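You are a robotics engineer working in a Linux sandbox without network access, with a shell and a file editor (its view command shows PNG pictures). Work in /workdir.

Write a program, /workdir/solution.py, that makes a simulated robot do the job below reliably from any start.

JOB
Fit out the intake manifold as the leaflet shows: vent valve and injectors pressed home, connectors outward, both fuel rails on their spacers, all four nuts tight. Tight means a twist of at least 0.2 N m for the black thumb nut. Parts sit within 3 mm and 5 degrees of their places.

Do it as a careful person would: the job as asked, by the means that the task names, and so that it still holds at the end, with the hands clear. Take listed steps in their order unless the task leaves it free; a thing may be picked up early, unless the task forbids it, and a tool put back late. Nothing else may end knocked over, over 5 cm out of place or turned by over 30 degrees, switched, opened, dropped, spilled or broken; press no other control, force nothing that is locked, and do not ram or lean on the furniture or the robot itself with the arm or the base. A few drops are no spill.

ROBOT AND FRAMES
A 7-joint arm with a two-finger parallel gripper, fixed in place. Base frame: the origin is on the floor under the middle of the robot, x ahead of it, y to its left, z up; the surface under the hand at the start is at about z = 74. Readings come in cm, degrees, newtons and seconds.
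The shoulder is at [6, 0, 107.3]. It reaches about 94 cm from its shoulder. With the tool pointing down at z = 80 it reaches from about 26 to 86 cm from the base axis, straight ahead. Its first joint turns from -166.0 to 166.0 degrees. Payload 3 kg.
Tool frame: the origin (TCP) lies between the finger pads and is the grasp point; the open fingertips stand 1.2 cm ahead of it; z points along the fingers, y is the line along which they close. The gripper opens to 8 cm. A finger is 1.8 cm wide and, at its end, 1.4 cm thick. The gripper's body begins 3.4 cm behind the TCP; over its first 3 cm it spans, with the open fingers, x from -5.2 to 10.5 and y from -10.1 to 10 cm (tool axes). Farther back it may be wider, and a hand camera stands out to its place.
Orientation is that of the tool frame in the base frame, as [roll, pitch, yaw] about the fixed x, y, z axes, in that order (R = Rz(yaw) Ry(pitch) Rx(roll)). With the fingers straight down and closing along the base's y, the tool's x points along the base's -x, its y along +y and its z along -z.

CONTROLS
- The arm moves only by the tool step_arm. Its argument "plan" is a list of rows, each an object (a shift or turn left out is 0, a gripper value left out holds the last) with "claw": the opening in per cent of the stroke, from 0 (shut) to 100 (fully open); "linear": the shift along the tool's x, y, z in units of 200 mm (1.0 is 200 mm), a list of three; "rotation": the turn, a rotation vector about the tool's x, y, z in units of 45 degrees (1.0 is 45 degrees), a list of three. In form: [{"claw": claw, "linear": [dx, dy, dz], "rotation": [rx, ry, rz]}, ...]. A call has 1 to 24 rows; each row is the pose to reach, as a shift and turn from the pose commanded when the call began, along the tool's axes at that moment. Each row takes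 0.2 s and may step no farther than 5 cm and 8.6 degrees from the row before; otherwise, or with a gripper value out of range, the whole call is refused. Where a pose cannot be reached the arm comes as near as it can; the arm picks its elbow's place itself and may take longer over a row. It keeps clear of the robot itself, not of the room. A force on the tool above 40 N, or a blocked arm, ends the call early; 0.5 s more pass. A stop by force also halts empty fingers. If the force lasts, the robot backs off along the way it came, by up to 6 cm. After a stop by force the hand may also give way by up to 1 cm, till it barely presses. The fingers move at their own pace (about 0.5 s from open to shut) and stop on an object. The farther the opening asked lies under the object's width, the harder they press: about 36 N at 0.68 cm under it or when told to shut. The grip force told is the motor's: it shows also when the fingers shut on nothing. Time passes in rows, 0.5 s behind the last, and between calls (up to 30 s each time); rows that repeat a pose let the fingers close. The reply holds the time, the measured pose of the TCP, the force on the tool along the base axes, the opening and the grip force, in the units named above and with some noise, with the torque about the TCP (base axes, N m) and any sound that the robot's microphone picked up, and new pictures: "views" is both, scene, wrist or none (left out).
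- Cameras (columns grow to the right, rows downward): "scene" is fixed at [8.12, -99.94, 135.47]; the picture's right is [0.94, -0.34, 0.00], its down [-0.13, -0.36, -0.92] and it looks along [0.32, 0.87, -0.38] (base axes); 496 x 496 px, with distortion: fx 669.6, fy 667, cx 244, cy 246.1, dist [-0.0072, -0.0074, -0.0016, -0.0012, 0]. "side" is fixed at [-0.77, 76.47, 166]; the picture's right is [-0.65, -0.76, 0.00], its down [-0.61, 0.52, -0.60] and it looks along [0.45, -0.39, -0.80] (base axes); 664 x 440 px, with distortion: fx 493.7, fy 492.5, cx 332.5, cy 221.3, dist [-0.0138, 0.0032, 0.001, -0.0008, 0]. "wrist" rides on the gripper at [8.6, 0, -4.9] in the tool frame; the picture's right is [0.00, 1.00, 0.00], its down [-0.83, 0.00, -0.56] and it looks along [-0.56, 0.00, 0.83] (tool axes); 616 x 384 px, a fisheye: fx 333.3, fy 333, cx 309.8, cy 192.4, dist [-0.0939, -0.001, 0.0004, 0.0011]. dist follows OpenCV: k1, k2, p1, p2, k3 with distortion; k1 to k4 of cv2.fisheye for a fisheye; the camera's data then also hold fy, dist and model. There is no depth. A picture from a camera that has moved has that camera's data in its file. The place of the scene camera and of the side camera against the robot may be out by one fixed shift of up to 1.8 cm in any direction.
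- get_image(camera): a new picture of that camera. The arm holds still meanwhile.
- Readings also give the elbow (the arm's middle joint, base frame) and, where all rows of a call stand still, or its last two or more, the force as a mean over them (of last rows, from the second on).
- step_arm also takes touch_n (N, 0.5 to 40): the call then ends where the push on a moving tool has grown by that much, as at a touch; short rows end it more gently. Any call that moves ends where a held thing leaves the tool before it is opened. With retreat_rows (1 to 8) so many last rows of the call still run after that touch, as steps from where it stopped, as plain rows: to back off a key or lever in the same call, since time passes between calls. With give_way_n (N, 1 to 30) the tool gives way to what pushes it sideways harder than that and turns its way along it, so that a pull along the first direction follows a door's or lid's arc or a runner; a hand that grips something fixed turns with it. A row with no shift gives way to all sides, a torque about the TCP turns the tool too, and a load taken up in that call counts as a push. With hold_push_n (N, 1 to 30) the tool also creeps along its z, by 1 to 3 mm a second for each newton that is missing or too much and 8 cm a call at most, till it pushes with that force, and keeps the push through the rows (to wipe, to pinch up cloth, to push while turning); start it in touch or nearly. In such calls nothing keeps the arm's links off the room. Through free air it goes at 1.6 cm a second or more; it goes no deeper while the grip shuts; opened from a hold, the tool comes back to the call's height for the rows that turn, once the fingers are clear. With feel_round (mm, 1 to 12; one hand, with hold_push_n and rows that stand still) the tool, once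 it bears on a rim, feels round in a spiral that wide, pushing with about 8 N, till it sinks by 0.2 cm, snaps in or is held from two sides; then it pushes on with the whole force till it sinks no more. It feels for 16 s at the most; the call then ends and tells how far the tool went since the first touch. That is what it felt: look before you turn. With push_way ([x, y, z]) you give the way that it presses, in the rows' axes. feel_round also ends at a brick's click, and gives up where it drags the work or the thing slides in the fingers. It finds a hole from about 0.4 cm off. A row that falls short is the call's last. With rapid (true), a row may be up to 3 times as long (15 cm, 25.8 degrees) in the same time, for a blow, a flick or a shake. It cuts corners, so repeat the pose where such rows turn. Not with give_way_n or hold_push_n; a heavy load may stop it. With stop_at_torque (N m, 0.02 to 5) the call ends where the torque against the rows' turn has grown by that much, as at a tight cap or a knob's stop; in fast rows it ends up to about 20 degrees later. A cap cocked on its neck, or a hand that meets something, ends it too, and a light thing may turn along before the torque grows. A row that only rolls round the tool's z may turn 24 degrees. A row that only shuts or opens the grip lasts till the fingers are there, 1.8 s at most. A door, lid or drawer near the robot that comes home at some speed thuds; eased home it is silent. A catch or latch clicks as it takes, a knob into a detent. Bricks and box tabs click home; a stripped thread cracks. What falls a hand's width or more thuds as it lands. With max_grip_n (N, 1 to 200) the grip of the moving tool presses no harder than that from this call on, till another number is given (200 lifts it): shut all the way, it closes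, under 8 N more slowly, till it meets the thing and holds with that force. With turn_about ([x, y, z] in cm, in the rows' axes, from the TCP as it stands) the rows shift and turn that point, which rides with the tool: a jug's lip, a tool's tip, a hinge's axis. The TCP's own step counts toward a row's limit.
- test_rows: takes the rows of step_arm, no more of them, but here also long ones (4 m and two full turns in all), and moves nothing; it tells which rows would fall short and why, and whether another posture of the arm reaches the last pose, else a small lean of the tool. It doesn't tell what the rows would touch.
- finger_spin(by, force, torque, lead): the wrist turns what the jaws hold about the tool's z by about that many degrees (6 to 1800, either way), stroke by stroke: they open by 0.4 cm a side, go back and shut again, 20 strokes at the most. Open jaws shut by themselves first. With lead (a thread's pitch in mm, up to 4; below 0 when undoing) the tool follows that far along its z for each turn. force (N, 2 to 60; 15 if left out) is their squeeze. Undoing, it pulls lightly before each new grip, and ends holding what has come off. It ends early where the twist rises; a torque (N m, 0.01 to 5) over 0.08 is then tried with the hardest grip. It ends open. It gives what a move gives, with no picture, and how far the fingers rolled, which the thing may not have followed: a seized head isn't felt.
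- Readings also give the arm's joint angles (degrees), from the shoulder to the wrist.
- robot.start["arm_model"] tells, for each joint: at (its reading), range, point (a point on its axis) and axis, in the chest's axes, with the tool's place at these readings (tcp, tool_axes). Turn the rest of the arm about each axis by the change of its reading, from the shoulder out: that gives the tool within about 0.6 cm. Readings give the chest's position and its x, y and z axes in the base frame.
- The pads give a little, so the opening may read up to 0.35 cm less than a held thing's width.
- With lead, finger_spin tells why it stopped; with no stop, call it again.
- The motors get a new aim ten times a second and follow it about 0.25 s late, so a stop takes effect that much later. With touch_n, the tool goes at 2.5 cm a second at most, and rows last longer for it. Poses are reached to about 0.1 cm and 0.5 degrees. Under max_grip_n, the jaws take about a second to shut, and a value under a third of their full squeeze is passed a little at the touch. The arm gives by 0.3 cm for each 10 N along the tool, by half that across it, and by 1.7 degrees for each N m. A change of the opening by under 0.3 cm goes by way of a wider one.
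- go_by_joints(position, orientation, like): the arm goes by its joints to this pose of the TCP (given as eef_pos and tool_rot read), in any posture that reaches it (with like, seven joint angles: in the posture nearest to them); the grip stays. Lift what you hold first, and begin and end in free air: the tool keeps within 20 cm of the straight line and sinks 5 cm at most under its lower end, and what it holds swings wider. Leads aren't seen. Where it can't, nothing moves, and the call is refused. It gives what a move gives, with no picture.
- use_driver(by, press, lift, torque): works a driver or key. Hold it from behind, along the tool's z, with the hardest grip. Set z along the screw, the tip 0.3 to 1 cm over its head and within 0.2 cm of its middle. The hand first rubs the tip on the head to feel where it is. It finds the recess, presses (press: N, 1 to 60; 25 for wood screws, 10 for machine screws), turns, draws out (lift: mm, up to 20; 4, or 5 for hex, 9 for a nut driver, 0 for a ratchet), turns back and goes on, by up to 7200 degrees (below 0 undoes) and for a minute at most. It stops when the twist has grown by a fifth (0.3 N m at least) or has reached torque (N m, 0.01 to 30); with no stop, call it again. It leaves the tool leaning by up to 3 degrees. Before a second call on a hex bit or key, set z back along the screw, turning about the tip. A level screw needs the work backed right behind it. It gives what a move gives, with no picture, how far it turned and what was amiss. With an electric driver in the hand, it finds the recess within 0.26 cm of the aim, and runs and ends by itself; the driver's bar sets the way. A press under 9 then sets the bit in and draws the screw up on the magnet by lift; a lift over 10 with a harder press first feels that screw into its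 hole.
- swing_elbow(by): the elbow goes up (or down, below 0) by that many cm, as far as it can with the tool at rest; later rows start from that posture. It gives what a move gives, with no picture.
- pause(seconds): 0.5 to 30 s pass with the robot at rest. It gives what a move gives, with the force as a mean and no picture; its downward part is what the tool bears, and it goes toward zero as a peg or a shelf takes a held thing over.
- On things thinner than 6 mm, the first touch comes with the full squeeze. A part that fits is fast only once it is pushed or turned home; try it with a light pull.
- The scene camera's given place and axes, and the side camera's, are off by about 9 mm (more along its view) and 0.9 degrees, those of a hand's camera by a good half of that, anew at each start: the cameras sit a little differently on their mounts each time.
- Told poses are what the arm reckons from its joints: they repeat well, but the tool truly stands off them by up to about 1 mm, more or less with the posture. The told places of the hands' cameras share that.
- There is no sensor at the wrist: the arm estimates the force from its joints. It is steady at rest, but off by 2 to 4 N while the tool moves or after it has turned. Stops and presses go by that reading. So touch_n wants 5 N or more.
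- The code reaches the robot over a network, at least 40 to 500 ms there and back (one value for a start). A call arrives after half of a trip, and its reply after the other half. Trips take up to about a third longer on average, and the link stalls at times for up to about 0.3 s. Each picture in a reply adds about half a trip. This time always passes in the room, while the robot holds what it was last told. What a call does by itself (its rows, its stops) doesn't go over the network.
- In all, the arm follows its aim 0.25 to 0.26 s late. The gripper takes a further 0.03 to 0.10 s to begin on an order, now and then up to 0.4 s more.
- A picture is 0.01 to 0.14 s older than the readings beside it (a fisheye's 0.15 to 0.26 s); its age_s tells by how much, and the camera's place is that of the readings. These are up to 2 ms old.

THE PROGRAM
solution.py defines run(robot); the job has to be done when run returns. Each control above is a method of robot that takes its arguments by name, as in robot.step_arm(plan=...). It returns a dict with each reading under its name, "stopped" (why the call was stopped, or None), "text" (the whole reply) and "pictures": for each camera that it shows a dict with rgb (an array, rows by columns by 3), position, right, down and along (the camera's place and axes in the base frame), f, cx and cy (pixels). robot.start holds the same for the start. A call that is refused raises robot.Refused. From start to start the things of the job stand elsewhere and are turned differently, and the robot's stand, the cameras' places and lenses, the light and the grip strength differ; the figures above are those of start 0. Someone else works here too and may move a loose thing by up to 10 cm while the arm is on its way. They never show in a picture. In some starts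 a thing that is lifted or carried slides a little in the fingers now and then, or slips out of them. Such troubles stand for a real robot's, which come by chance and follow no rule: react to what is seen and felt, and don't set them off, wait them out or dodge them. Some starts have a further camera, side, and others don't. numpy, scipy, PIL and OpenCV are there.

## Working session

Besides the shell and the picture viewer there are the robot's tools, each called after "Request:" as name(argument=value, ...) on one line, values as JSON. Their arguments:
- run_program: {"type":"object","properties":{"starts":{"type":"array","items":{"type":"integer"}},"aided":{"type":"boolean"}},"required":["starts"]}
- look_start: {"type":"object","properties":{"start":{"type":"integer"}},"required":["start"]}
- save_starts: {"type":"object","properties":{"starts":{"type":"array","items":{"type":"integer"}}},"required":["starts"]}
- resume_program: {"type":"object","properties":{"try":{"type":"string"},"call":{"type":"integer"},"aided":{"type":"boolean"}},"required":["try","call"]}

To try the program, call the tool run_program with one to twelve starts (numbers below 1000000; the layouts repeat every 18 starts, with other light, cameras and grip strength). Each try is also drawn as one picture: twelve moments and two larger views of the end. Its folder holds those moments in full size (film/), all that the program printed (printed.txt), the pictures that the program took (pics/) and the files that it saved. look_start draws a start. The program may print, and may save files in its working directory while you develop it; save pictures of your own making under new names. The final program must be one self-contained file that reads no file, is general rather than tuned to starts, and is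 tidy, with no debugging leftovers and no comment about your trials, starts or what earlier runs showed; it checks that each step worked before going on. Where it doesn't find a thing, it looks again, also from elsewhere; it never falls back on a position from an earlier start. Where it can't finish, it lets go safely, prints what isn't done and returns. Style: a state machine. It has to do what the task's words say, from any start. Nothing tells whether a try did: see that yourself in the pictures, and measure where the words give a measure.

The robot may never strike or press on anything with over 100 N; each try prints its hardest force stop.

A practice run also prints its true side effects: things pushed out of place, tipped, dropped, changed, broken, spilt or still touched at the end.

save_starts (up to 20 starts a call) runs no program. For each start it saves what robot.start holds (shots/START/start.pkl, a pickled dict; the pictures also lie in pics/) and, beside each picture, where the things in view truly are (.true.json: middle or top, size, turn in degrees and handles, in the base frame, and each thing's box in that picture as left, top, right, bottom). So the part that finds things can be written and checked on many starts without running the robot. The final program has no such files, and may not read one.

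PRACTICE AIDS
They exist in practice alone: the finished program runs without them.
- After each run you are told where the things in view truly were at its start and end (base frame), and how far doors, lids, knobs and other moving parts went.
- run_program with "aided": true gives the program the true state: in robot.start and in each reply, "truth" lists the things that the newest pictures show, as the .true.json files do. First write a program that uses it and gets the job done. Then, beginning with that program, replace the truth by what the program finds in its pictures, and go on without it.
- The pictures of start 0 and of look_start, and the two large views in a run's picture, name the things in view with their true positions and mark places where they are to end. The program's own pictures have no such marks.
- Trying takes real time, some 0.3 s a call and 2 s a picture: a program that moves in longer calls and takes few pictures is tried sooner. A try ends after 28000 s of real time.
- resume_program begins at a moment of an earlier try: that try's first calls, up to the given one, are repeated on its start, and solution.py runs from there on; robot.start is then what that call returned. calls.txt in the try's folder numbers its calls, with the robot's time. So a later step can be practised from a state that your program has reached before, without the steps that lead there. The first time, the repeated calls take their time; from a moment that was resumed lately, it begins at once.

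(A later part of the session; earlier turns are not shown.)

```bash
cd /workdir; cat src/e_vision.py src/f_survey.py
```

```text
# ----------------------------------------------------------------------------- vision

FREE = (0.6, 0.6, 0.6, 20, 20, 20)       # how far a pose may be off: cm along, degrees about x, y, z
RESTING = (0.6, 0.6, 0.03, 0.5, 0.5, 20)
FLAT = (2, 2, 0.01, 0.01, 0.01, 5)


class Sight:
    """Fits shapes to pictures, by the colours within their outlines and the edges along them."""

    def __init__(self, world, view):
        self.world = world
        grey = np.median(self.spread(view, range(-17, 18, 2), (-3.9, -1.2, 1.2, 3.9), LEDGE[2]), 0)
        mat = np.median(self.spread(view, range(-25, 26), (-17, -15.5, 17, 19), 0), 0)
        self.gain = (90 * grey[1] / mat[1] / grey).astype(np.float32)

    def spread(self, view, xs, ys, z):
        points = self.world.frame([(x, y, z) for x in xs for y in ys])
        return view.sample(view.project(points[self.world.shows(view, points)]))

    def materials(self, view, points):
        return evidence(view.sample(view.project(points), smooth=True) * self.gain)

    def nearest(self, views, point, count):
        """The pictures that show this point best."""
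        showing = [view for view in views if self.world.shows(view, point + 0.7 * circle(4)).sum() > 1]
        return sorted(showing or views, key=lambda view: norm(view.pose.p - point))[:count]

    def edges(self, shape, pose, view, reach, skipped):
        """Outline points in sight, each with its normal in the picture, the way to its edge, and a weight."""
        eye = pose.local(view.pose.p)
        points, along = shape.outline(eye)
        keep = self.world.shows(view, pose(points), skipped)
        points, along = points[keep], along[keep]
        aside = 0.02 * unit(np.cross(along, points - eye))
        (near, before), (far, behind) = (shape.cast(eye, unit(points + side * aside - eye)) for side in (-1, 1))
        creases = norm(eye - shape.middle) < 13 and shape is not MANIFOLD  # from close by, shading shows them too
        keep = ((before != behind) | creases) & (abs(np.minimum(near, far) - norm(points - eye)) < 0.3)
        points, aside, before, behind = pose(points[keep]), aside[keep] @ pose.R.T, before[keep], behind[keep]
        if not len(points):
            return points, np.zeros((0, 2)), np.zeros(0), np.zeros(0)
        pixels = view.project(points)
        normals = unit(view.project(points + 0.01 * along[keep] @ pose.R.T) - pixels) @ [[0, 1], [-1, 0]]
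        normals *= np.sign(np.sum(normals * (view.project(points + aside) - pixels), 1))[:, None]
        span = np.maximum(2.0, reach * view.focal[0] / norm(points - view.pose.p))
        offsets = np.arange(-int(2 * span.max()) - 5, int(2 * span.max()) + 6) / 2
        lines = pixels[:, None] + offsets[:, None] * normals[:, None]
        beside = (normals @ [[0, 1], [-1, 0]])[:, None]
        rgb = cv2.GaussianBlur((view.sample(lines + 0.6 * beside) + view.sample(lines - 0.6 * beside)) / 2 * self.gain, (5, 1), 1)
        looks, row = evidence(rgb), np.arange(len(points))
        lean = looks[row, :, before] - looks[row, :, behind]
        step = np.clip(lean[:, 1:-9] - lean[:, 9:-1], 0.4 * creases * (reach < 0.35), 0.6) / 0.6
        slope = norm(rgb[:, 5:-3] - rgb[:, 3:-5])
        left, mid, right, offsets = slope[:, :-2], slope[:, 1:-1], slope[:, 2:], offsets[5:-5]
        merit = step * mid / (mid + 4) * ((mid >= left) & (mid > right))
        k = np.argmax(merit * np.maximum(0, 1 - 0.6 * (offsets / span[:, None]) ** 2), 1)
        left, mid, right = left[row, k], mid[row, k], right[row, k]
        fine = np.clip((left - right) / (left - 2 * mid + right - 1e-6), -1, 1) / 4
        return points, normals, offsets[k] + fine, merit[row, k]

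    def equations(self, shape, pose, view, reach, skipped):
        """How each edge's miss (pixels) shrinks with a shift of its point; the misses; the weights."""
        points, normals, miss, weight = self.edges(shape, pose, view, reach, skipped)
        moved = view.project(points[:, None] + 0.01 * np.eye(3)) - view.project(points)[:, None]
        return points, np.sum(moved * normals[:, None], 2) / 0.01, miss, weight

    @staticmethod
    def solve(J, miss, weight, gone, give):
        """A step that explains the misses, heedless of stray edges, with gone so far and give in all."""
        step, stiff = np.zeros(J.shape[1]), 3 / np.square(give)
        wide = max(1.0, np.sqrt(np.sum(weight * miss ** 2) / (weight.sum() + 1e-9)))
        for scale in np.geomspace(1.5 * wide, 0.6 * wide ** 0.7, 6):
            w = weight / (1 + ((miss - J @ step) / scale) ** 2)
            step = np.linalg.solve(J.T @ (J * w[:, None]) + np.diag(stiff), J.T @ (w * miss) - stiff * gone)
        return step

    def fit(self, shape, pose, views, give, skipped=(), axes=np.eye(3), reaches=(0.5, 0.3, 0.15, 0.1)):
        """The pose nearby at which the shape's outline lies on the pictures' edges."""
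        gone = np.zeros(6)
        for reach in reaches:
            found = [self.equations(shape, pose, view, reach, skipped) for view in views]
            points, pull, miss, weight = (np.concatenate(column) for column in zip(*found))
            middle = pose(shape.middle)
            J = np.c_[pull @ axes, np.radians(np.cross(points - middle, pull)) @ axes]
            step = self.solve(J, miss, weight, gone, give)
            gone += step
            pose = pose.turned(turn(axes @ step[3:], norm(step[3:])), middle).shifted(axes @ step[:3])
        return pose

    def calibrate(self, views, mount):
        """Fits the manifold's frame and the camera's mount together. Returns the mount."""
        world, gone = self.world, np.zeros(12)
        give = (2, 2, 2, 0.01, 0.01, 5, 1, 1, 1, 1, 1, 1)
        for reach in (0.5, 0.3, 0.2, 0.1, 0.1):
            rows = []
            for view in views:
                points, pull, miss, weight = self.equations(MANIFOLD, world.frame, view, reach, [world.manifold])
                rows.append((np.c_[pull, np.radians(np.cross(points - world.frame.p, pull)), -pull @ view.pose.R,
                                   -np.radians(np.cross(points - view.pose.p, pull)) @ view.pose.R], miss, weight))
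            step = self.solve(*(np.concatenate(column) for column in zip(*rows)), gone, give)
            gone += step
            world.manifold.pose = world.casting.pose = Pose(world.frame.p + step[:3], turn(UP, step[5]) @ world.frame.R)
            mount = mount @ Pose(step[6:9], turn(step[9:], norm(step[9:])))
            for view in views:
                view.remount(mount)
        return mount

    def match(self, shape, pose, views, skipped=()):
        """How well the pictures bear out a pose, from 0 to 1."""
        total, shown = 0.0, 0.12
        for view in views:
            eye = pose.local(view.pose.p)
            skin = shape.skin[np.sum(unit(eye - shape.skin[:, :3]) * shape.skin[:, 3:6], 1) > 0.3, :3]
            seen = self.world.shows(view, pose(skin), skipped)
            if seen.sum() > 3:
                material = shape.cast(eye, unit(skin[seen] - eye))[1]
                inside = self.materials(view, pose(skin[seen]))[np.arange(seen.sum()), material].mean()
                _, _, miss, weight = self.edges(shape, pose, view, 0.15, skipped)
                slack = max(1.4, 0.08 * view.focal[0] / norm(eye - shape.middle))
                along = np.sum(np.minimum(1, 2 * weight) / (1 + (miss / slack) ** 4)) / (len(miss) + 1)
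                total, shown = total + seen.mean() * np.sqrt(inside * along), shown + seen.mean()
        return total / shown

    def choose(self, shape, groups, views, give, count, skipped=(), axes=np.eye(3)):
        """Fits the likeliest pose of so many of the groups. Returns the best one's score and pose."""
        poses = sum(groups, [])
        glance = Glance(shape, np.mean([pose(shape.middle) for pose in poses], 0), views, self.gain)
        scores = iter(glance.scores(poses, 0))
        leads = best_of([max([(next(scores), pose) for pose in group], key=first) for group in groups], 3 * count)
        leads = best_of([glance.nudge(pose, give, axes) for _, pose in leads], count)
        poses = [self.fit(shape, pose, views, give, skipped, axes) for _, pose in leads]
        return max(((self.match(shape, o, views, skipped) - 0.06 * (shape.round and o.axis[2] < 0.9), o) for o in poses), key=first)


class Glance:
    """Rough matches, by colour alone, for many poses about one place."""

    def __init__(self, shape, place, views, gain):
        self.shape, self.patches = shape, []
        for view in views:
            pixels = view.project(place + sphere(30) * min(shape.height / 2 + 2.5, 0.9 * norm(place - view.pose.p)))
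            low, high = np.maximum(0, [pixels.min(0), pixels.max(0)]).astype(int)
            scale = view.focal[0] / norm(place - view.pose.p)
            stride, slack = int(scale / 14) + 1, 0.3 * scale
            looks = evidence(view.smooth[low[1]:high[1]:stride, low[0]:high[0]:stride] * gain)
            if looks.size:
                wide = cv2.dilate(looks, np.ones((2 * int(slack / stride) + 1,) * 2))
                self.patches.append((view, low, stride, (cv2.GaussianBlur(wide, (0, 0), 0.5 * slack / stride), (looks + wide) / 2, looks)))

    def scores(self, poses, sharpness):
        p, R = stack(poses)
        skin, ways, telling = self.shape.aspects
        points = p[:, None] + skin[:, :3] @ np.swapaxes(R, 1, 2)
        total, weight = np.zeros(len(p)), 0.1
        for view, low, stride, levels in self.patches:
            pixels, looks = view.project(points), levels[sharpness]
            x, y = np.moveaxis(np.clip(np.round((pixels - low) / stride).astype(int), 0, np.array(looks.shape[1::-1]) - 1), -1, 0)
            eyes = np.einsum("ni,nij->nj", view.pose.p - p, R) - self.shape.middle
            facing = telling[(eyes @ ways.T).argmax(1)] * view.holds(pixels)
            total, weight = total + np.sum(facing * looks[y, x, skin[:, 6].astype(int)], 1), weight + facing.sum(1)
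        return total / weight

    def nudge(self, pose, give, axes):
        """Improves a pose's score by trying others about it. Returns both."""
        for sharpness, share in enumerate((0.7, 0.45, 0.25)):
            steps = np.random.default_rng(sharpness).normal(size=(50, 6)) * give * share
            turns = Rotation.from_rotvec(steps[:, 3:] @ axes.T, degrees=True).as_matrix()
            middle = pose(self.shape.middle)
            poses = [pose] + [pose.turned(R, middle).shifted(axes @ step[:3]) for R, step in zip(turns, steps)]
            score, pose = max(zip(self.scores(poses, sharpness), poses), key=first)
        return score, pose


# ----------------------------------------------------------------------------- survey

BENCH_HEIGHT = 74.0  # only roughly; it is measured together with the manifold
WANTED = {INJECTOR: 8, VALVE: 1, SPACER: 4, NUT: 4, RAIL: 2}


def bores(view, centre, half, cell):
    """Places about centre, at its height, that look like a dark bore in a bright rim, and how much; best first."""
    steps = np.arange(-half, half, cell)
    points = centre + steps[:, None] * EX + steps[:, None, None] * EY
    rgb = view.sample(view.project(points))
    grey = cv2.GaussianBlur(rgb.min(2), (0, 0), 0.12 / cell)
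    hole = cv2.GaussianBlur(rgb.max(2), (0, 0), 0.2 / cell)
    rim = np.sort([np.roll(grey, np.round(way[:2] * 0.95 / cell).astype(int), (0, 1)) for way in circle(12)], 0)[2]
    likeness = (rim - hole) / (rim + hole + 30) * (norm(points - centre) < half - 1)
    peaks = (likeness == maximum_filter(likeness, int(1.8 / cell))) & (likeness > 0.1)
    order = np.argsort(-likeness[peaks])
    return points[peaks][order], likeness[peaks][order]


def find_manifold(view):
    """The manifold's frame, roughly, from the pattern of its ports, and how many of them show."""
    eye, height = view.pose.p, BENCH_HEIGHT + PORTS[0, 2]
    spots = (bores(view, view.at_height(view.centre, height), 60, 0.2)[0][:45] - eye) @ [1, 1j, 0]
    model, count, best = PORTS @ [1, 1j, 0], 0, None
    for (a, b), (i, j) in itertools.product(itertools.permutations(spots, 2), ((0, 6), (1, 7), (2, 4), (3, 5), (0, 3))):
        factor = (b - a) / (model[j] - model[i])
        if abs(abs(factor) - 1) < 0.15:
            gaps = abs((a + factor * (model - model[i]))[:, None] - spots)
            score = np.sum(np.maximum(0, 1 - gaps.min(1) ** 2))
            if score > count:
                count, best = score, gaps
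    if count < 4.6:
        return None, 0
    seen = best.min(1) < 1
    factor, shift = np.polyfit(model[seen], spots[best.argmin(1)[seen]], 1)
    origin = eye + np.array([shift.real, shift.imag, height - eye[2]]) / abs(factor) - PORTS[0, 2] * UP
    frames = [Pose(origin, turn(UP, np.degrees(np.angle(factor)) + half)) for half in (0, 180)]
    vents = [bores(view, frame(VENT), 2, 0.1)[1].max(initial=0) for frame in frames]
    return frames[np.argmax(vents)], count * (max(vents) > 0.2)


def align(frame, views):
    """A first joint estimate of the manifold's frame and the camera's mount, from the bores."""
    places, x = np.r_[PORTS, [VENT]], np.zeros(10)

    def settle(x):
        mount = Pose(x[4:7], turn(x[7:], norm(x[7:])))
        for view in views:
            view.remount(mount)
        return Pose(frame.p + x[:3], turn(UP, x[3]) @ frame.R), mount

    def misses(x):
        points = settle(x)[0](places)
        return np.concatenate([view.project(points[k]) - pixel for view, k, pixel in sightings] + [x / 3])

    for half in (3.5, 2.0):
        sightings = []
        for view, (k, point) in itertools.product(views, enumerate(settle(x)[0](places))):
            if view.holds(view.project(point)) and angle(view.pose.p - point, UP) < 50:
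                sightings += [(view, k, view.project(spot)) for spot in bores(view, point, half, 0.08)[0][:1]]
        x = least_squares(misses, x, loss="soft_l1", f_scale=0.5, max_nfev=25).x
    return settle(x)


class Chart:
    """The bench from above, at some height over it, as the evidence of all pictures for each material."""

    CELL, HALF = 0.5, 75

    def __init__(self, sight, views, height):
        steps = np.arange(-self.HALF, self.HALF + 0.1, self.CELL)
        self.frame = sight.world.frame
        points = self.frame(height * UP + steps[:, None] * EX + steps[:, None, None] * EY).reshape(-1, 3)
        total, weight = np.zeros((len(points), OTHER + 1), np.float32), np.zeros(len(points), np.float32)
        for view in views:
            seen = sight.world.shows(view, points)
            share = (40 / norm(view.pose.p - points[seen])) ** 8
            total[seen] += share[:, None] * sight.materials(view, points[seen])
            weight[seen] += share
        self.looks = (total / (weight[:, None] + 1e-9)).reshape(len(steps), len(steps), -1)
        self.known = (weight > 0).reshape(len(steps), len(steps)).astype(np.float32)
        mat = cv2.morphologyEx(np.uint8(self.looks[..., MAT] > 0.6), cv2.MORPH_OPEN, np.ones((3, 3)))
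        hull = cv2.convexHull(max(cv2.findContours(mat, cv2.RETR_EXTERNAL, cv2.CHAIN_APPROX_SIMPLE)[0], key=cv2.contourArea))
        self.known *= cv2.fillConvexPoly(0 * mat, hull, 1)
        self.outline = self.frame(np.c_[hull[:, 0] * self.CELL - self.HALF, np.zeros(len(hull))])[:, :2].astype(np.float32)

    def blank(self, points):
        """Takes the area about these points out of later searches."""
        cells = np.int32((self.frame.local(points)[:, :2] + self.HALF) / self.CELL)
        cv2.fillConvexPoly(self.known, cv2.convexHull(cells), 0)

    def rectangles(self, material, size):
        """Poses of the likeliest patches of this material and size."""
        middle, found = (self.HALF / self.CELL,) * 2, []
        layers = np.dstack([self.looks[..., material] * self.known, self.known])
        inner = 2 * np.int32(np.array(size) / self.CELL / 2) + 1
        for yaw in range(0, 180, 3):
            turned = cv2.warpAffine(layers, cv2.getRotationMatrix2D(middle, yaw, 1), layers.shape[:2])
            inside, whole = (cv2.boxFilter(turned, -1, tuple(k.tolist()), normalize=False) for k in (inner, inner + 6))
            rim, area = whole - inside, np.prod(inner + 6) - np.prod(inner)
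            score = np.minimum(inside[..., 0] / (0.7 * inside[..., 1] + 0.3 * np.prod(inner)), 0.95) \
                * ((rim[..., 1] - rim[..., 0]) / (0.7 * rim[..., 1] + 0.3 * area)) ** 2
            for row, column in np.argwhere((score == cv2.dilate(score, np.ones((15, 15)))) & (score > 0.03 + 0.5 * score.max()))[:20]:
                place = turn(UP, yaw) @ [column * self.CELL - self.HALF, row * self.CELL - self.HALF, 0]
                found.append((score[row, column], self.frame @ Pose(place, turn(UP, yaw))))
        kept = []
        for _, pose in best_of(found):
            if all(norm(pose.p - other.p) > 0.4 * max(size) for other in kept):
                kept.append(pose)
        return kept[:4]


class Surveyor:
    """Finds the things on the bench in pictures and enters them in the world."""

    def __init__(self, sight):
        self.sight, self.world = sight, sight.world

    def take_stock(self, views):
        """Finds anew all that is not fitted."""
        world = self.world
        world.things = [t for t in world.things if t.seat is not None or t in (world.manifold, world.casting)]
        chart = Chart(self.sight, views, 1.6)
        world.mat = chart.outline
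        sheet = Pose([0, -14, 0], turn(EX, -LEAFLET_LEAN))
        self.find_large(LEAFLET, 1, chart.rectangles(PAPER, (42, 28)), views, sheet)
        chart.blank(world.frame(CASTING.points))
        for leaflet in world.loose(LEAFLET):
            chart.blank(leaflet.pose(LEAFLET.points * [1.3, 1, 2]))
        for shape, count in ((RAIL, self.lacking(RAIL)), (RACK, 1), (BOARD, 1), (BLOCK, 1)):
            self.find_large(shape, count, chart.rectangles(RED if shape is RAIL else PAPER, 2 * shape.blocks[0, 3:5]), views)
            for thing in world.loose(shape):
                chart.blank(thing.pose(shape.points))
        for board in world.loose(BOARD):
            away = (board.pose.R.T @ world.frame.R)[1, 1] > 0
            world.things.append(Thing(PEGS, board.pose @ Pose(R=turn(UP, 0 if away else 180))))
        for shape in (INJECTOR, VALVE, SPACER, NUT):
            self.find_small(shape, views)

    def lacking(self, shape):
        return WANTED[shape] - sum(t.shape is shape for t in self.world.things)

    def find_large(self, shape, count, places, views, offset=Pose()):
        found = []
        for place in places:
            if all(norm(level(t.middle - place.p)) > 6 for t in self.world.things):
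                near = self.sight.nearest(views, place(2.5 * UP), 5)
                poses = [self.sight.fit(shape, place @ Pose(R=turn(UP, yaw)) @ offset, near, FLAT,
                                        reaches=(2.0, 1.0, 0.5, 0.2)) for yaw in (0, 180)]
                found.append(max(((self.sight.match(shape, o, near), o) for o in poses), key=first))
        for score, pose in best_of(found, count):
            if score > 0.5:
                self.world.things.append(Thing(shape, pose, score))

    def red_points(self, views):
        """Points in space that look red in most pictures and belong to no known thing."""
        world, clouds = self.world, []
        for view in views:
            pixels = 4 * np.argwhere(evidence(view.smooth[::4, ::4] * self.sight.gain)[..., RED] > 0.6)[:, ::-1]
            clouds += [view.at_height(pixels[::len(pixels) // 500 + 1], world.bench + z) for z in np.arange(0.5, 19, 0.5)]
        points = np.concatenate(clouds + [[world.frame.p]])
        points = points[sum(self.sight.materials(view, points)[:, RED] > 0.5 for view in views) >= max(2, 0.7 * len(views))]
        for thing in world.things:
            if thing.shape in (RAIL, LEAFLET):
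                points = points[np.any(abs(thing.pose.local(points) - thing.shape.middle) > np.ptp(thing.shape.points, axis=0) / 2 + 1.5, 1)]
        return np.unique(np.round(points / 0.6), axis=0) * 0.6

    def find_rail(self, views):
        """Adds a rail, however it lies, along the longest line of red points."""
        def beside(origin, way):
            return points[norm(np.cross(points - origin, way)) < 1.8]

        points, found = self.red_points(views), []
        if len(points) < 50:
            return
        lines = [(a, unit(b - a)) for a, b in np.random.default_rng(0).choice(points, (400, 2)) if norm(b - a) > 8]
        origin, way = max(lines, key=lambda line: len(beside(*line)), default=(points[0], EX))
        for _ in range(3):
            near = beside(origin, way)
            origin, way = near.mean(0), np.linalg.svd(near - near.mean(0), full_matrices=False)[2][0]
        along = np.sort((near - origin) @ way)
        along = max(np.split(along, np.nonzero(np.diff(along) > 5)[0] + 1), key=len)
        places = {round(end - side * RAIL.blocks[0, 3]) for end, side in zip(np.percentile(along, (0.5, 99.5)), (-1, 1))}
        for roll in (0, 90, 270, 180, 30, 330, 60, 300, 135, 225):
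            for x, side in itertools.product(places, (-1, 1)):
                across = unit(np.cross(UP, side * way))
                R = np.c_[side * way, across, np.cross(side * way, across)] @ turn(EX, roll)
                pose = self.sight.fit(RAIL, Pose(origin + x * way - R @ RAIL.core, R), views, (1.5, 1, 1, 15, 3, 3),
                                      axes=R, reaches=(1.5, 0.8, 0.4, 0.2, 0.1))
                found.append((self.sight.match(RAIL, pose, views), pose))
            if max(found, key=first)[0] > 0.72:
                break
        score, pose = max(found, key=first)
        if score > 0.45:
            self.world.things.append(Thing(RAIL, self.refine_rail(pose, views), score, views))

    def refine_rail(self, pose, views):
        """A rail's exact pose; if it lies about flat on the bench, it is taken to do so."""
        if abs(pose.p[2] - self.world.bench) < 0.4 and angle(pose.axis, UP) < 10 and abs(pose.R[2, 0]) < 0.02:
            pose = Pose(level(pose.p) + self.world.bench * UP, turn(UP, heading(pose.R[:, 0])))
            return self.sight.fit(RAIL, pose, views, FLAT, reaches=(1.0, 0.5, 0.2, 0.1))
        return self.sight.fit(RAIL, pose, views, (0.6, 0.6, 0.6, 5, 2, 2), axes=pose.R)

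    def ears_agree(self, pose, view, unseen):
        """Whether a rail's ears are where this pose has them; unseen is the answer if none is in sight."""
        points = pose((EARS[:, None] + 0.8 * UP + 0.72 * circle(12)).reshape(-1, 3))
        points = points[self.world.shows(view, points)]
        return np.mean(self.sight.materials(view, points)[:, RED] > 0.3) > 0.8 if len(points) > 8 else unseen

    def find_small(self, shape, views):
        """Adds as many parts of this shape as the world lacks."""
        world, lacking = self.world, self.lacking(shape)
        if lacking <= 0:
            return
        leads = [(*self.trace(shape, view, pixel, views), view, pixel) for view in views for pixel in self.blobs(shape, view)]
        found, tried = [], []
        for support, point, view, pixel in best_of(leads):
            if sum(t.score > 0.62 for t in found) >= lacking + 1 or len(tried) > 3 * lacking + 12 or support < 0.15:
                break
            if sum(norm(point - other) < 1.5 for other in tried) < 2 and not world.explains(view, pixel, found):
                tried.append(point)
                near = self.sight.nearest(views, point + 0.5 * UP, 4)
                score, pose = self.identify(shape, point, near)
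                if score > 0.45 and clearance([pose], [(*shape.core, 0.01, 0.01, 0.01)], world.bulky + found)[0] > 0.3:
                    found.append(Thing(shape, pose, score, near))
        world.things += sorted(found, key=lambda t: -t.score)[:lacking]

    def blobs(self, shape, view):
        """Middles of patches of the shape's telling colour that are of about its size and not accounted for."""
        mask = np.uint8(evidence(view.smooth * self.sight.gain)[..., shape.key] > 0.45)
        depth = cv2.GaussianBlur(cv2.distanceTransform(cv2.morphologyEx(mask, cv2.MORPH_CLOSE, np.ones((5, 5))),
                                                       cv2.DIST_L2, 5), (0, 0), 1.5)
        pixels = np.argwhere((depth == cv2.dilate(depth, np.ones((11, 11)))) & (depth > 2))[:, ::-1]
        spots = view.at_height(pixels, self.world.bench + 1)
        radii = depth[pixels[:, 1], pixels[:, 0]] * norm(spots - view.pose.p) / view.focal[0] / shape.radius
        keep = view.holds(pixels) & (radii > (0.55 if shape is NUT else 0.3)) & (radii < 1.7) & self.world.beside_fingers(view, spots)
        bright = [t for t in self.world.things if t.shape.key not in (WOOD, OTHER)]
        return [pixel for pixel, spot in zip(pixels[keep], spots[keep])
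                if self.world.margin(spot) > -2 and not self.world.explains(view, pixel, bright)]

    def trace(self, shape, view, pixel, views):
        """How well, at best, the other pictures agree on a point along this pixel's ray, and that point."""
        heights = np.arange(0.8, 11, 0.3)
        points = view.at_height(pixel, self.world.bench + heights)
        total, count = np.zeros(len(points)), np.zeros(len(points))
        for other in views:
            if norm(other.pose.p - view.pose.p) > 4:
                seen = self.world.shows(other, points) * np.minimum(1, 45 / norm(points - other.pose.p)) ** 3
                total, count = total + seen * self.sight.materials(other, points)[:, shape.key], count + seen
        support = ((total + 0.3) / (count + 1) - 0.02 * heights) * self.world.shows(view, points)
        return support.max(), points[support.argmax()]

    def centre(self, shape, point, views):
        """The middle of the space about point that has the shape's telling colour in all pictures."""
        points = point + np.mgrid[-6:7, -6:7, -6:10].reshape(3, -1).T * 0.35
        points = points[points[:, 2] > self.world.bench]
        agree, count = 1.0, 0
        for view in views:
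            seen = self.world.shows(view, points)
            agree, count = agree * np.where(seen, 0.03 + self.sight.materials(view, points)[:, shape.key], 0.4), count + seen
        for width in (2.5, 1.5):
            point = np.average(points, 0, 1e-12 + agree * (count > 0) * np.exp(-(norm(points - point) / width) ** 2 / 2))
        return point

    def identify(self, shape, point, views):
        """The best pose, with its score, of a part whose telling colour shows at about this point."""
        sight, point, eye, found = self.sight, self.centre(shape, point, views), views[0].pose.p, []
        floors = {round(self.world.floor(point + UP + aside), 2) for aside in circle(5)}
        for floor, rest in itertools.product(floors, shape.rests):
            height = floor + (rest @ shape.mark)[2] - (shape.points @ rest[2]).min()
            mark = point + (eye - point) * (height - point[2]) / (eye[2] - point[2])
            sectors = [[0]] if shape.round and abs(rest[2, 2]) > 0.9 else np.arange(0, 360, 12).reshape(5, -1)
            groups = [[Pose(mark - R @ shape.mark, R) for R in (turn(UP, yaw) @ rest for yaw in yaws)] for yaws in sectors]
            found.append(sight.choose(shape, groups, views, RESTING, 1))
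        best = max(found, key=first)
        if best[0] < 0.6 and len(views) > 1:
            rolls = [turn(UP, roll) for roll in range(0, 360, 360 if shape.round else 30)]
            groups = [[Pose(point - R @ shape.mark, R) for R in swing(UP, way) @ rolls] for way in sphere(70)]
            score, pose = sight.choose(shape, groups, views, FREE, 3)
            best = max(best, (score - 0.04, pose), key=first)
        return best
```

```bash
cd /workdir; cat src/g_plan.py
```

```text
# --------------------------------------------------------------------------- planning

Grasp = collections.namedtuple("Grasp", "cost pose width opening direct")
Placing = collections.namedtuple("Placing", "cost seat pose")

GRIP_HEIGHT = {INJECTOR: 3.95, VALVE: 2.7, SPACER: 2.4, NUT: 1.85, RAIL: 1.6}
SLACK = 0.45  # how far each finger opens to let go
STEEP = 42    # a part that slants more than this is righted by its top end
CARRY = 8.0   # the added cost of a grasp that serves only to move a part to a better place
PROBE = [(0, 0, 4, 0.1, 0.1, 4)]  # an upright needle, for telling how far things stand from a place


def slant(hold):
    """By how much a held part is turned, between the pads, from hanging along the fingers."""
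    return np.degrees(np.arctan2(-hold.axis[0], -hold.axis[2]))


def pivoted(hold, degrees):
    """The held part after it has turned between the pads to this slant."""
    return hold.turned(turn(EY, degrees - slant(hold)), hold(hold.local(0.2 * UP) * UP))


def top_first(shape, hold):
    """A spacer has no top of its own: the end nearer the hand serves."""
    return hold @ Pose(SPACER.height * UP, UPENDED) if shape is SPACER and hold.axis[2] > 0 else hold


def squared(hold):
    """A held rail once its flanks lie flat on the pads."""
    return hold.turned(swing(hold.R[:, 1], EY * np.sign(hold.R[1, 1])), np.zeros(3))


def aligned(shape, hold, target, tool):
    """The tool pose that brings a held part to target; for a round part the one turned least from tool."""
    if shape.round:
        held = tool @ hold
        target = Pose(target.p, swing(held.axis, target.axis) @ held.R)
    return target @ hold.inverse()


class Planner:
    """Chooses poses and paths that the arm reaches and that keep clear of what is known."""

    def __init__(self, world, arm):
        self.world, self.arm, self.chain = world, arm, arm.chain
        self.failed = []  # tool poses at which something did not work

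    def room(self, poses, boxes, skipped=()):
        return np.minimum(clearance(poses, boxes, self.world.others(*skipped)), lowest(poses, boxes) - self.world.bench)

    def arm_room(self, q):
        """The gap between the wrist with the forearm and the things, in these postures."""
        _, _, points, axes = self.chain.forward(q)
        poses = [Pose(p, np.c_[np.cross(y, z), y, z]) for p, y, z in zip(points[:, 5], axes[:, 5], -axes[:, 4])]
        return self.room(poses, np.array([[0, 3.8, 0, 3, 9, 4.8], [0, 3.8, 13, 4.8, 9, 16]]))

    def effort(self, poses):
        """The cost of being at these poses: strain, the turn to get there, and failures there."""
        q, strain = self.chain.inverse(poses)
        cost = np.where(self.arm_room(q) > 0.5, 2 * strain + abs(q[:, 6] - self.arm.joints[6]) / 900, np.inf)
        p, R = stack(poses)
        for pose in self.failed:
            alike = 1.8 * (np.einsum("nij,ij->n", R, pose.R) > 2.85) + 1.5 * (abs(R[:, :, 1] @ pose.R[:, 1]) > 0.95)
            cost += alike * (norm(p - pose.p) < 2)
        return cost

    def tightness(self, poses, gap, skipped, lifts=(0.6, 2.0, 4.0, 7.0)):
        """The cost of narrow room for the hand at these poses and above them; infinite where there is none."""
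        boxes = hand_boxes(gap)
        above = np.min([self.room([o.shifted(lift * UP) for o in poses], boxes, skipped) for lift in lifts], 0)
        return np.where(np.minimum(self.room(poses, boxes, skipped), above) > 0.1, 4 * ramp(above, 0.85, 0) ** 2, np.inf)

    def tracks(self, sweep):
        """Ways with the ends and turns of a sweep: itself, and lanes over, before and behind the manifold."""
        yield sweep
        a, b = self.world.frame.local([sweep[0].p, sweep[-1].p])
        for lane in (0, -3, 3, -16, 16):
            corners = self.world.frame([a, *((np.clip(u, -26, 26), lane, z) for u, _, z in (a, b)), b])
            gone = np.r_[0, np.cumsum(norm(np.diff(corners, axis=0)) + 1e-6)]
            places = np.transpose([np.interp(np.linspace(0, gone[-1], len(sweep)), gone, along) for along in corners.T])
            yield [Pose(p, o.R) for p, o in zip(places, sweep)]

    def raised(self, track, floors, clear):
        """A path over the track, as little above the floors as is clear, with a rise and a descent at its ends."""
        heights, blocked = np.array(floors), np.arange(len(track))
        while len(blocked):
            poses = [track[k].shifted((heights[k] + more - track[k].p[2]) * UP) for k in blocked for more in (0, 3)]
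            blocked = blocked[~clear(poses).reshape(-1, 2).all(1)]
            heights[blocked] += 0.8
        gone = np.cumsum([0] + [d + a / 8 for d, a in (a.apart(b) for a, b in zip(track, track[1:]))])
        heights = np.max(heights - 0.9 * np.maximum(0, abs(gone - gone[:, None]) - 1.5), 1)
        across = [o.shifted((z - o.p[2]) * UP) for o, z in zip(track, heights)]
        up, down = ([track[k].toward(across[k], share) for share in np.arange(10) / 10] for k in (0, -1))
        return up + across + down[::-1]

    def hazard(self, path, shape, hold):
        """How likely a part that fell from this path would be lost, off the bench or down between the runners."""
        held = [o @ hold for o in path]
        middles = np.array([o(shape.middle) for o in held])
        u, v, _ = abs(self.world.frame.local(middles)).T
        over_plenum = (u < 20) & (v < 5)
        bounce = 1 + 0.35 * np.maximum(0, lowest(held, shape.boxes) - self.world.bench - LEDGE[2] * over_plenum)
        to_runners = np.where(over_plenum, 5 - v, 1.5 * np.hypot(np.maximum(0, u - 20), np.maximum(0, v - 12)))
        to_edge = np.array([self.world.margin(p) for p in middles])
        spans = [max(d, a / 3) for d, a in (a.apart(b) for a, b in zip(path, path[1:]))]
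        return spans @ (0.02 + 0.5 * np.exp(-to_runners / bounce) + np.exp(-np.maximum(0, to_edge) / bounce))[1:]

    def route(self, goal, gap, thing=None, hold=None):
        """A clear path to goal. A part is carried low, and where a fall would do least harm."""
        def room(poses):
            gaps = self.room(poses, boxes, [thing])
            return np.minimum(gaps, self.room([o @ hold for o in poses], thing.shape.boxes, [thing])) if hold else gaps

        boxes, margin, (sweep, postures) = hand_boxes(gap), 1.2 if hold else 1.8, self.arm.sweep(goal)
        if not sweep:
            raise Setback("out of reach")
        gaps = room(sweep)
        if np.all(np.array(goal.apart(sweep[0])) < (5, 45)) and gaps.min() > max(0.3, min(margin, *gaps[[0, -1]] - 0.1)):
            return sweep
        heights = stack(sweep)[0][:, 2]
        under = np.minimum(lowest(sweep, boxes), lowest([o @ hold for o in sweep], thing.shape.boxes) if hold else np.inf)
        floors = heights - under + self.world.bench + (2.5 if hold else 5)
        kept = [0, -1] if hold else slice(None)
        floors[kept] = np.maximum(floors, heights)[kept]
        options = []
        for track in self.tracks(sweep):
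            path = self.raised(track, floors, lambda poses: room(poses) > margin)
            q, strain = self.chain.inverse(path[10:-10:2], postures[::2])
            cost = 20 * np.sum(np.isinf(strain)) + 100 * np.sum(self.arm_room(q) < 0.3)
            options.append((cost + (self.hazard(path, thing.shape, hold) if hold else 0), path))
            if options[-1][0] == 0:
                break
        return min(options, key=first)[1]

    def leap(self, goal):
        """A pose over goal, with its posture, to go to by the joints where rows would let the elbow drift; or None."""
        arm, high = self.arm, goal.shifted(max(0, self.arm.aim.p[2] - goal.p[2]) * UP)
        (q,), (strain,) = self.chain.inverse([high])
        if strain < 1 and (abs(arm.joints[2]) > 25 or abs(arm.joints[6] - q[6]) > 90):
            postures = np.linspace(arm.joints, q, 40)
            p, R = self.chain.forward(postures)[:2]
            if (self.room(list(map(Pose, p, R)), hand_boxes(arm.gap)).min() > 1.9 and self.arm_room(postures).min() > 1.9
                    and norm(p - np.linspace(p[0], p[-1], 40)).max() < 17 and p[:, 2].min() > min(p[[0, -1], 2]) - 4):
                return high, q
        return None

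    def viewpoint(self, target, distance, turned=0, lean=8, skipped=()):
        """A pose for a picture of target, as near as can be to the given turn from facing outward and lean."""
        options = [(abs(more) / 30 + extra / 25 + back / 8,
                    viewpoint(target, distance + back, heading(target - self.chain.shoulder) + turned + more, lean + extra))
                   for more in (0, -30, 30, -60, 60, -120, 120, 180) for extra in (0, 10, 20, 30, 40) for back in (0, 6, 14)]
        costs, poses = zip(*options)
        costs = costs + self.effort(poses) + 100 * (self.room(poses, hand_boxes(8)) < 1.9)
        costs += [6 * self.world.hidden((o @ CAMERA).p, target + 0.7 * sphere(6), skipped).mean() for o in poses]
        if costs.min() > 99:
            raise Setback("no place to look from")
        return poses[costs.argmin()]

    def way_out(self, gap, thing, hold):
        """The direction in which the hand, with what it holds, gets clear most easily."""
        now = self.arm.aim

        def room(way):
            path = [now.shifted(way * far) for far in (0.7, 1.5, 2.5, 4)]
            gaps = self.room(path, hand_boxes(gap), [thing])
            return np.minimum(0.6, np.minimum(gaps, self.room([o @ hold for o in path], thing.shape.boxes, [thing]))).sum() + way[2]

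        return max([UP, -now.axis, *unit(UP + 0.6 * circle(8))], key=room)

    def closings(self, thing, direct):
        """Directions in which the fingers may close on a thing, each with a cost."""
        R, axis = thing.pose.R, thing.pose.axis
        if thing.shape is RAIL:
            ways = [(abs(yaw) / 8, R @ turn(UP, yaw) @ turn(EX, roll) @ EY)
                    for roll in range(-20, 21, 5) for yaw in ((0,) if direct else (0, -4, 4))]
        elif not direct:
            ways = [(2 * np.sin(2 * np.radians(angle(way, axis))) ** 2, way) for way in self.world.frame.R.dot(circle(24)[:12].T).T]
        elif thing.shape is INJECTOR:
            ways = [((off / 13) ** 2, R @ turn(UP, off) @ EY) for off in (-15, -10, -5, 0, 5, 10, 15)]
            ways += [(0.6 + (off / 25) ** 2, R @ turn(UP, off) @ EX) for off in (-20, -10, 0, 10, 20)]
        else:
            start = unit(np.cross(axis, UP if abs(axis[2]) < 0.98 else self.world.frame.R[:, 0]))
            ways = [(0, turn(axis, degrees) @ start) for degrees in range(0, 180, 15)]
        return [(cost + 3.5 * abs(way[2]), side * way) for cost, way in ways for side in (-1, 1) if abs(way[2]) < 0.55]

    def grip_places(self, thing, R, direct):
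        """Where on a thing the tool may stand, each with a cost."""
        shape, height = thing.shape, GRIP_HEIGHT[thing.shape]
        if shape is RAIL:  # by its middle to lift it, by an end to tow it
            spots = [(x * x / 3, x) for x in np.arange(-2.8, 3, 0.7)] if direct else \
                [(abs(x - 19) / 3, side * x) for x in np.arange(17.1, 20.4, 0.4) for side in (-1, 1)]
            return [(cost + rise, thing.pose([x, 0, height + rise])) for cost, x in spots for rise in (0, 0.4, 0.7)]
        heights = [height]
        if shape is SPACER:
            heights = [shape.core[2] + (height - shape.core[2]) * round(thing.pose.axis[2])]
        if not direct:
            heights = [shape.core[2]] + [z for z in np.arange(0.6, shape.height, 0.9) if abs(thing.pose.axis @ R[:, 1]) < 0.8]
        rises = (0, 0.2, 0.4, 0.6, 0.85) + (1.1, 1.35) * int(shape is SPACER and abs(thing.pose.axis[2]) > 0.9)
        return [(1.5 * rise ** 2 + 3 * abs(x) + (not direct) * abs(z - height) / 3, thing.pose(z * UP) + rise * UP + x * R[:, 0])
                for z in heights for rise in rises for x in ((0,) if direct and not shape.round else (0, -0.45, 0.45))]

    def grasp_options(self, thing, direct):
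        """Costs and poses, cheapest first."""
        options = []
        for (cost, way), pitch in itertools.product(self.closings(thing, direct), range(-40, 51 if direct else 71, 10)):
            z = turn(way, pitch) @ unit(way * way[2] - UP)
            R = np.c_[np.cross(way, z), way, z]
            for more, place in self.grip_places(thing, R, direct):
                askew = direct and slant(top_first(thing.shape, Pose(place, R).inverse() @ thing.pose))
                more += (askew / 120) ** 4 if thing.shape is INJECTOR else abs(askew) / 40
                options.append((cost + more + (pitch / 45) ** 2 + CARRY * (not direct), Pose(place, R)))
        floors = lowest([pose for _, pose in options], hand_boxes(2))
        return sorted(itertools.compress(options, floors > self.world.bench + 0.1), key=first)

    def grasp(self, thing, seats, limit=np.inf):
        """The best grasp of a thing, if any. A direct one lets it be fitted at one of the seats, another only moved."""
        cloud = thing.pose(np.r_[thing.shape.points, thing.shape.skin[:, :3]])
        best, verdicts = Grasp(limit, None, 0, 0, False), {}
        for direct in (True, False) if seats else (False,):
            options = self.grasp_options(thing, direct) if direct or best.cost > CARRY else []
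            while options and options[0][0] < best.cost - 0.15 * (best.cost % CARRY if best.pose else 0):
                batch, options = [self.enclose(cloud, *option, direct) for option in options[:150]], options[150:]
                for grasp in self.feasible(thing, [grasp for grasp in batch if grasp], best.cost):
                    if grasp.cost < best.cost:
                        key = direct, grasp.pose.R.round(2).tobytes()
                        if key not in verdicts:
                            verdicts[key] = self.outlook(thing, grasp, seats)
                        best = min(best, grasp._replace(cost=grasp.cost + verdicts[key], direct=direct and verdicts[key] < CARRY), key=first)
        return best if best.pose else None

    @staticmethod
    def enclose(cloud, cost, pose, direct):
        """The grasp with the fingers evenly about what lies between them."""
        x, y, z = pose.local(cloud).T
        padded, passed = y[(abs(x) < 0.9) & (abs(z - 0.2) < 1)], y[(abs(x) < 1.1) & (z < 1.3)]
        if len(padded) and np.ptp(padded) > 1.2 and not np.any((abs(x) < 2.2) & (z < -3.2)):
            middle = (padded.min() + padded.max()) / 2
            if abs(passed - middle).max() < 3.75:
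                return Grasp(cost, pose.shifted(middle * pose.R[:, 1]), np.ptp(padded), 2 * abs(passed - middle).max(), direct)
        return None

    def feasible(self, thing, grasps, limit):
        """Those of the grasps that are in reach and have room, with their openings; cheapest first."""
        sized, found = collections.defaultdict(list), []
        gaps = self.room([g.pose for g in grasps], hand_boxes(0)[6:], [thing]) if grasps else []
        for (grasp, gap), (slack, cost) in itertools.product(zip(grasps, gaps), ((0.7, 0), (0.45, 0.4), (0.22, 1.2))):
            if gap > 0.1 and grasp.cost + cost < limit:
                sized[min(8.0, round(5 * grasp.opening + 10 * slack) / 5)].append(grasp._replace(cost=grasp.cost + cost))
        for opening, group in sized.items():
            boxes = hand_boxes(opening)
            group = list(itertools.compress(group, self.room([g.pose for g in group], boxes[:6], [thing]) > 0.1))
            if group:
                poses = [g.pose for g in group]
                way_in = np.min([self.room([o.shifted(-back * o.axis) for o in poses], boxes, [thing]) for back in (1.5, 3.5, 7)]
                                + [clearance(poses, boxes[7:], [thing]) - 0.1], 0)
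                costs = np.minimum(self.tightness(poses, opening, [thing]), 2.5 + 4 * ramp(way_in, 0.85, 0) ** 2)
                costs[way_in < 0.1] = np.inf
                found += [g._replace(cost=g.cost + cost, opening=opening) for g, cost in zip(group, costs) if g.cost + cost < limit]
        efforts = np.maximum(*(self.effort([g.pose.shifted(-back * g.pose.axis) for g in found]) for back in (0, 7))) if found else []
        return sorted((g._replace(cost=g.cost + effort) for g, effort in zip(found, efforts) if np.isfinite(effort)), key=first)

    def outlook(self, thing, grasp, seats):
        """What it would cost to fit a thing, or else to set it down, after this grasp."""
        hold = top_first(thing.shape, grasp.pose.inverse() @ thing.pose)
        if thing.shape is RAIL:
            return grasp.direct and 0.5 * self.placing(thing, squared(hold), seats).cost
        cost = 0.5 * self.righting(thing, hold, seats)[0] if grasp.direct else np.inf
        return cost if cost < CARRY else CARRY * grasp.direct + 0.5 * self.lowered(thing.shape, hold, grasp.pose, grasp.width)[0]

    def righting(self, thing, hold, seats):
        """The cost of fitting a held part, and the slant to which it has to be turned next, if any."""
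        options, now = [(self.placing(thing, hold, seats).cost, None)], slant(hold)
        cocked = thing.shape is INJECTOR and 0.5 < abs(hold.R[1, 1]) < 0.972  # it would roll off its connector's edge
        if thing.shape in (INJECTOR, VALVE, SPACER) and options[0][0] > 1.2:
            if abs(now) < STEEP:
                options += [(self.placing(thing, pivoted(hold, degrees), seats).cost + 1, degrees)
                            for degrees in (0, -12, 12) if abs(degrees - now) > 7 and not cocked]
            elif abs(now) < 118:
                degrees = np.sign(now) * (18 if thing.shape is INJECTOR else 28)
                options.append((self.righting(thing, pivoted(hold, degrees), seats)[0] + 1, degrees))
        return min(options, key=first)

    def placing(self, thing, hold, seats):
        """The best seat and tool pose for a held part."""
        yaws = range(0, 360, 15 if thing.shape.round else 360)
        options = [(seat, self.world.frame @ seat.pose @ Pose(R=turn(UP, yaw)) @ hold.inverse()) for seat in seats for yaw in yaws]
        poses, tilt = [pose for _, pose in options], angle(hold.axis, -UP)
        if tilt > 62:
            return Placing(np.inf, None, None)
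        x, y, z = hold(thing.shape.points).T
        gap = np.ptp(np.r_[0, y[(abs(x) < 1) & (z < 1.3)]]) + 2 * SLACK
        stud = [self.world.manifold] * (thing.shape in (SPACER, NUT))
        cramped = np.array([seat.cramped for seat, _ in options])  # such seats go first, while there is a choice
        costs = self.effort(poses) + self.tightness(poses, gap, [thing] + stud) + (tilt / 35) ** 2 + 1.6 * (cramped.max() - cramped)
        if stud:
            costs += np.where(clearance(poses, hand_boxes(gap), stud) > 0.1, 0, np.inf)
        return Placing(costs.min(), *options[costs.argmin()])

    def coaxial(self, point, gap, skipped):
        """The best pose with the fingers straight down at this point."""
        poses = [Pose(point, self.world.frame.R @ hand_down(yaw)) for yaw in range(0, 360, 15)]
        costs = self.effort(poses) + self.tightness(poses, gap, skipped)
        if not np.isfinite(costs.min()):
            raise Setback("no room above a fitted part")
        return poses[costs.argmin()]

    def stroke(self, thing, hold, degrees):
        """A path along which the plenum's blind end turns a lightly held part to this slant."""
        before, side = slant(hold), np.sign(slant(hold) - degrees)
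        holds = [pivoted(hold, now) for now in np.linspace(before, degrees, 8)]
        if abs(before) < STEEP:  # sideways, with its foot against the wall
            R, path = turn(EY, 8 - side * degrees) @ hand_down(90 - 90 * side), []
            for turned in holds:
                points, foot = turned(thing.shape.points) @ R.T, R @ turned.p
                edge = min(foot[2] + 1.1, -1.5)
                path.append(Pose(LEDGE - [points[points[:, 2] < edge, 0].min(initial=0), foot[1], edge], R))
            start = path[0].shifted(1.2 * EX)
        else:  # downward, with its top end on the edge
            R = hand_down(90 + 90 * side)
            points = hold(thing.shape.points) @ R.T
            touch = -points[points[:, 0] < -1, 2].min(initial=0)
            path = [Pose(LEDGE + [1.3, -(R @ hold(thing.shape.core))[1], z], R) for z in np.linspace(touch, -2.3, 8)]
            start = path[0].shifted(1.2 * UP)
        options = []
        for aside in (0, -1.8, 1.8, -3.6, 3.6):
            poses = [self.world.frame @ o.shifted(aside * EY) for o in [start] + path]
            gap = min(self.room(poses, hand_boxes(self.arm.gap), [thing, self.world.casting]).min(),
                      self.room([o @ h for o, h in zip(poses[1:], holds)], thing.shape.boxes, [thing, self.world.casting]).min())
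            if gap > 0.1 and np.isfinite(self.chain.inverse(poses)[1]).all():
                options.append((min(gap, 1) - abs(aside) / 20, poses))
        if not options:
            raise Setback(f"no way to right the {thing.shape.name}")
        return max(options, key=first)[1]

    def lowered(self, shape, hold, now, gap):
        """The tool pose, pitched from now, that best stands the held part on the bench, with its cost."""
        options, boxes = [], hand_boxes(gap + 1.5)
        now = now.turned(swing(now.R[:, 1], level(now.R[:, 1])), now.p)
        for pitch in range(-100, 101, 10) if shape is not RAIL else range(-50, 51, 2):
            tool = now.turned(turn(now.R[:, 1], pitch), now.p)
            held = tool @ hold
            foot, hand = held(shape.points)[:, 2].min(), lowest([tool], boxes)[0] - 0.25
            askew = min(angle(held.R[2], rest[2]) for rest in shape.rests) * (1 + 4 * (shape is RAIL))
            askew += angle(held.axis, UP) * shape.round * (1 + (shape is NUT))
            options.append((3 * max(0, foot - hand) + askew / 30 + (angle(tool.axis, -UP) / 50) ** 4,
                            tool.shifted((self.world.bench - min(foot, hand)) * UP)))
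        return min(options, key=first)

    def free_place(self, thing, hold):
        """A tool pose that sets the held part down in an open place within easy reach."""
        world, low = self.world, self.lowered(thing.shape, hold, self.arm.aim, self.arm.gap)[1]
        spots = [world.frame([u, v, 0]) for u in range(-56, 57, 2) for v in range(-24, 31, 2)]
        spots = [Pose(p) for p in spots if world.margin(p) > 5 and 33 < norm(level(p - self.chain.shoulder)) < 74]
        others = world.others(thing)
        merit = clearance(spots, PROBE, others, 7.0) + clearance(spots, PROBE, [world.casting] + world.loose(LEAFLET), 14.0) / 2
        merit += [min(15, world.margin(o.p)) / 2.5 - norm(o.p - low.p) / 25 for o in spots]
        foot = level(low(hold(thing.shape.middle))) + world.bench * UP
        options = [(abs(yaw) / 200 - merit[k], low.turned(turn(UP, yaw), foot).shifted(spots[k].p - foot))
                   for k in np.argsort(-merit)[:150:3] for yaw in range(-180, 180, 30)]
        costs, poses = zip(*options)
        costs = costs + self.effort(poses) + self.tightness([o.shifted(0.3 * UP) for o in poses], self.arm.gap + 1.5, [thing])
        costs += 100 * (clearance([o @ hold for o in poses], thing.shape.boxes, others) < 0.8)
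        if costs.min() > 50:
            raise Setback("no free place")
        return poses[costs.argmin()]

    def towing(self, rail, seats):
        """Tool poses by which a rail, held by its end, is towed lengthwise to where its middle can be taken."""
        now, start, boxes, options = self.arm.aim, rail.pose, hand_boxes(self.arm.gap + 2 * SLACK), []
        along = start.R[:, 0] * np.sign(start.local(now.p)[0])
        high = now.turned(turn(np.cross(along, UP), 13), start.p - RAIL.blocks[0, 3] * along)
        for way in np.arange(1, 48, 0.7)[:, None] * along:
            rail.pose = start.shifted(way)
            if min(clearance([rail.pose], RAIL.boxes, self.world.others(rail)), self.room([high.shifted(way)], boxes, [rail])) < 0.3:
                break
            cost = self.tightness([now.shifted(way)], self.arm.gap + 2 * SLACK, [rail])[0] + norm(way) / 30
            limit = min([CARRY - 1] + [option[0] for option in options]) - cost
            grasp = limit > 0 and self.grasp(rail, seats, limit)
            if grasp:
                options.append((cost + grasp.cost, [high, high.shifted(way), now.shifted(way)]))
        rail.pose = start
        return min(options, key=first)[1] if options else []

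    def hemmed_in(self, thing, seats):
        """Whether a part would be hard to take once these seats are filled."""
        fitted = [Thing(seat.shape, self.world.frame @ seat.pose) for seat in seats]
        if clearance([Pose(thing.middle)], PROBE, fitted, 12.0)[0] > 11:
            return False
        now = self.grasp(thing, [])
        self.world.things += fitted
        later = now and self.grasp(thing, [], now.cost + 3)
        self.world.things = self.world.others(*fitted)
        return not later
```

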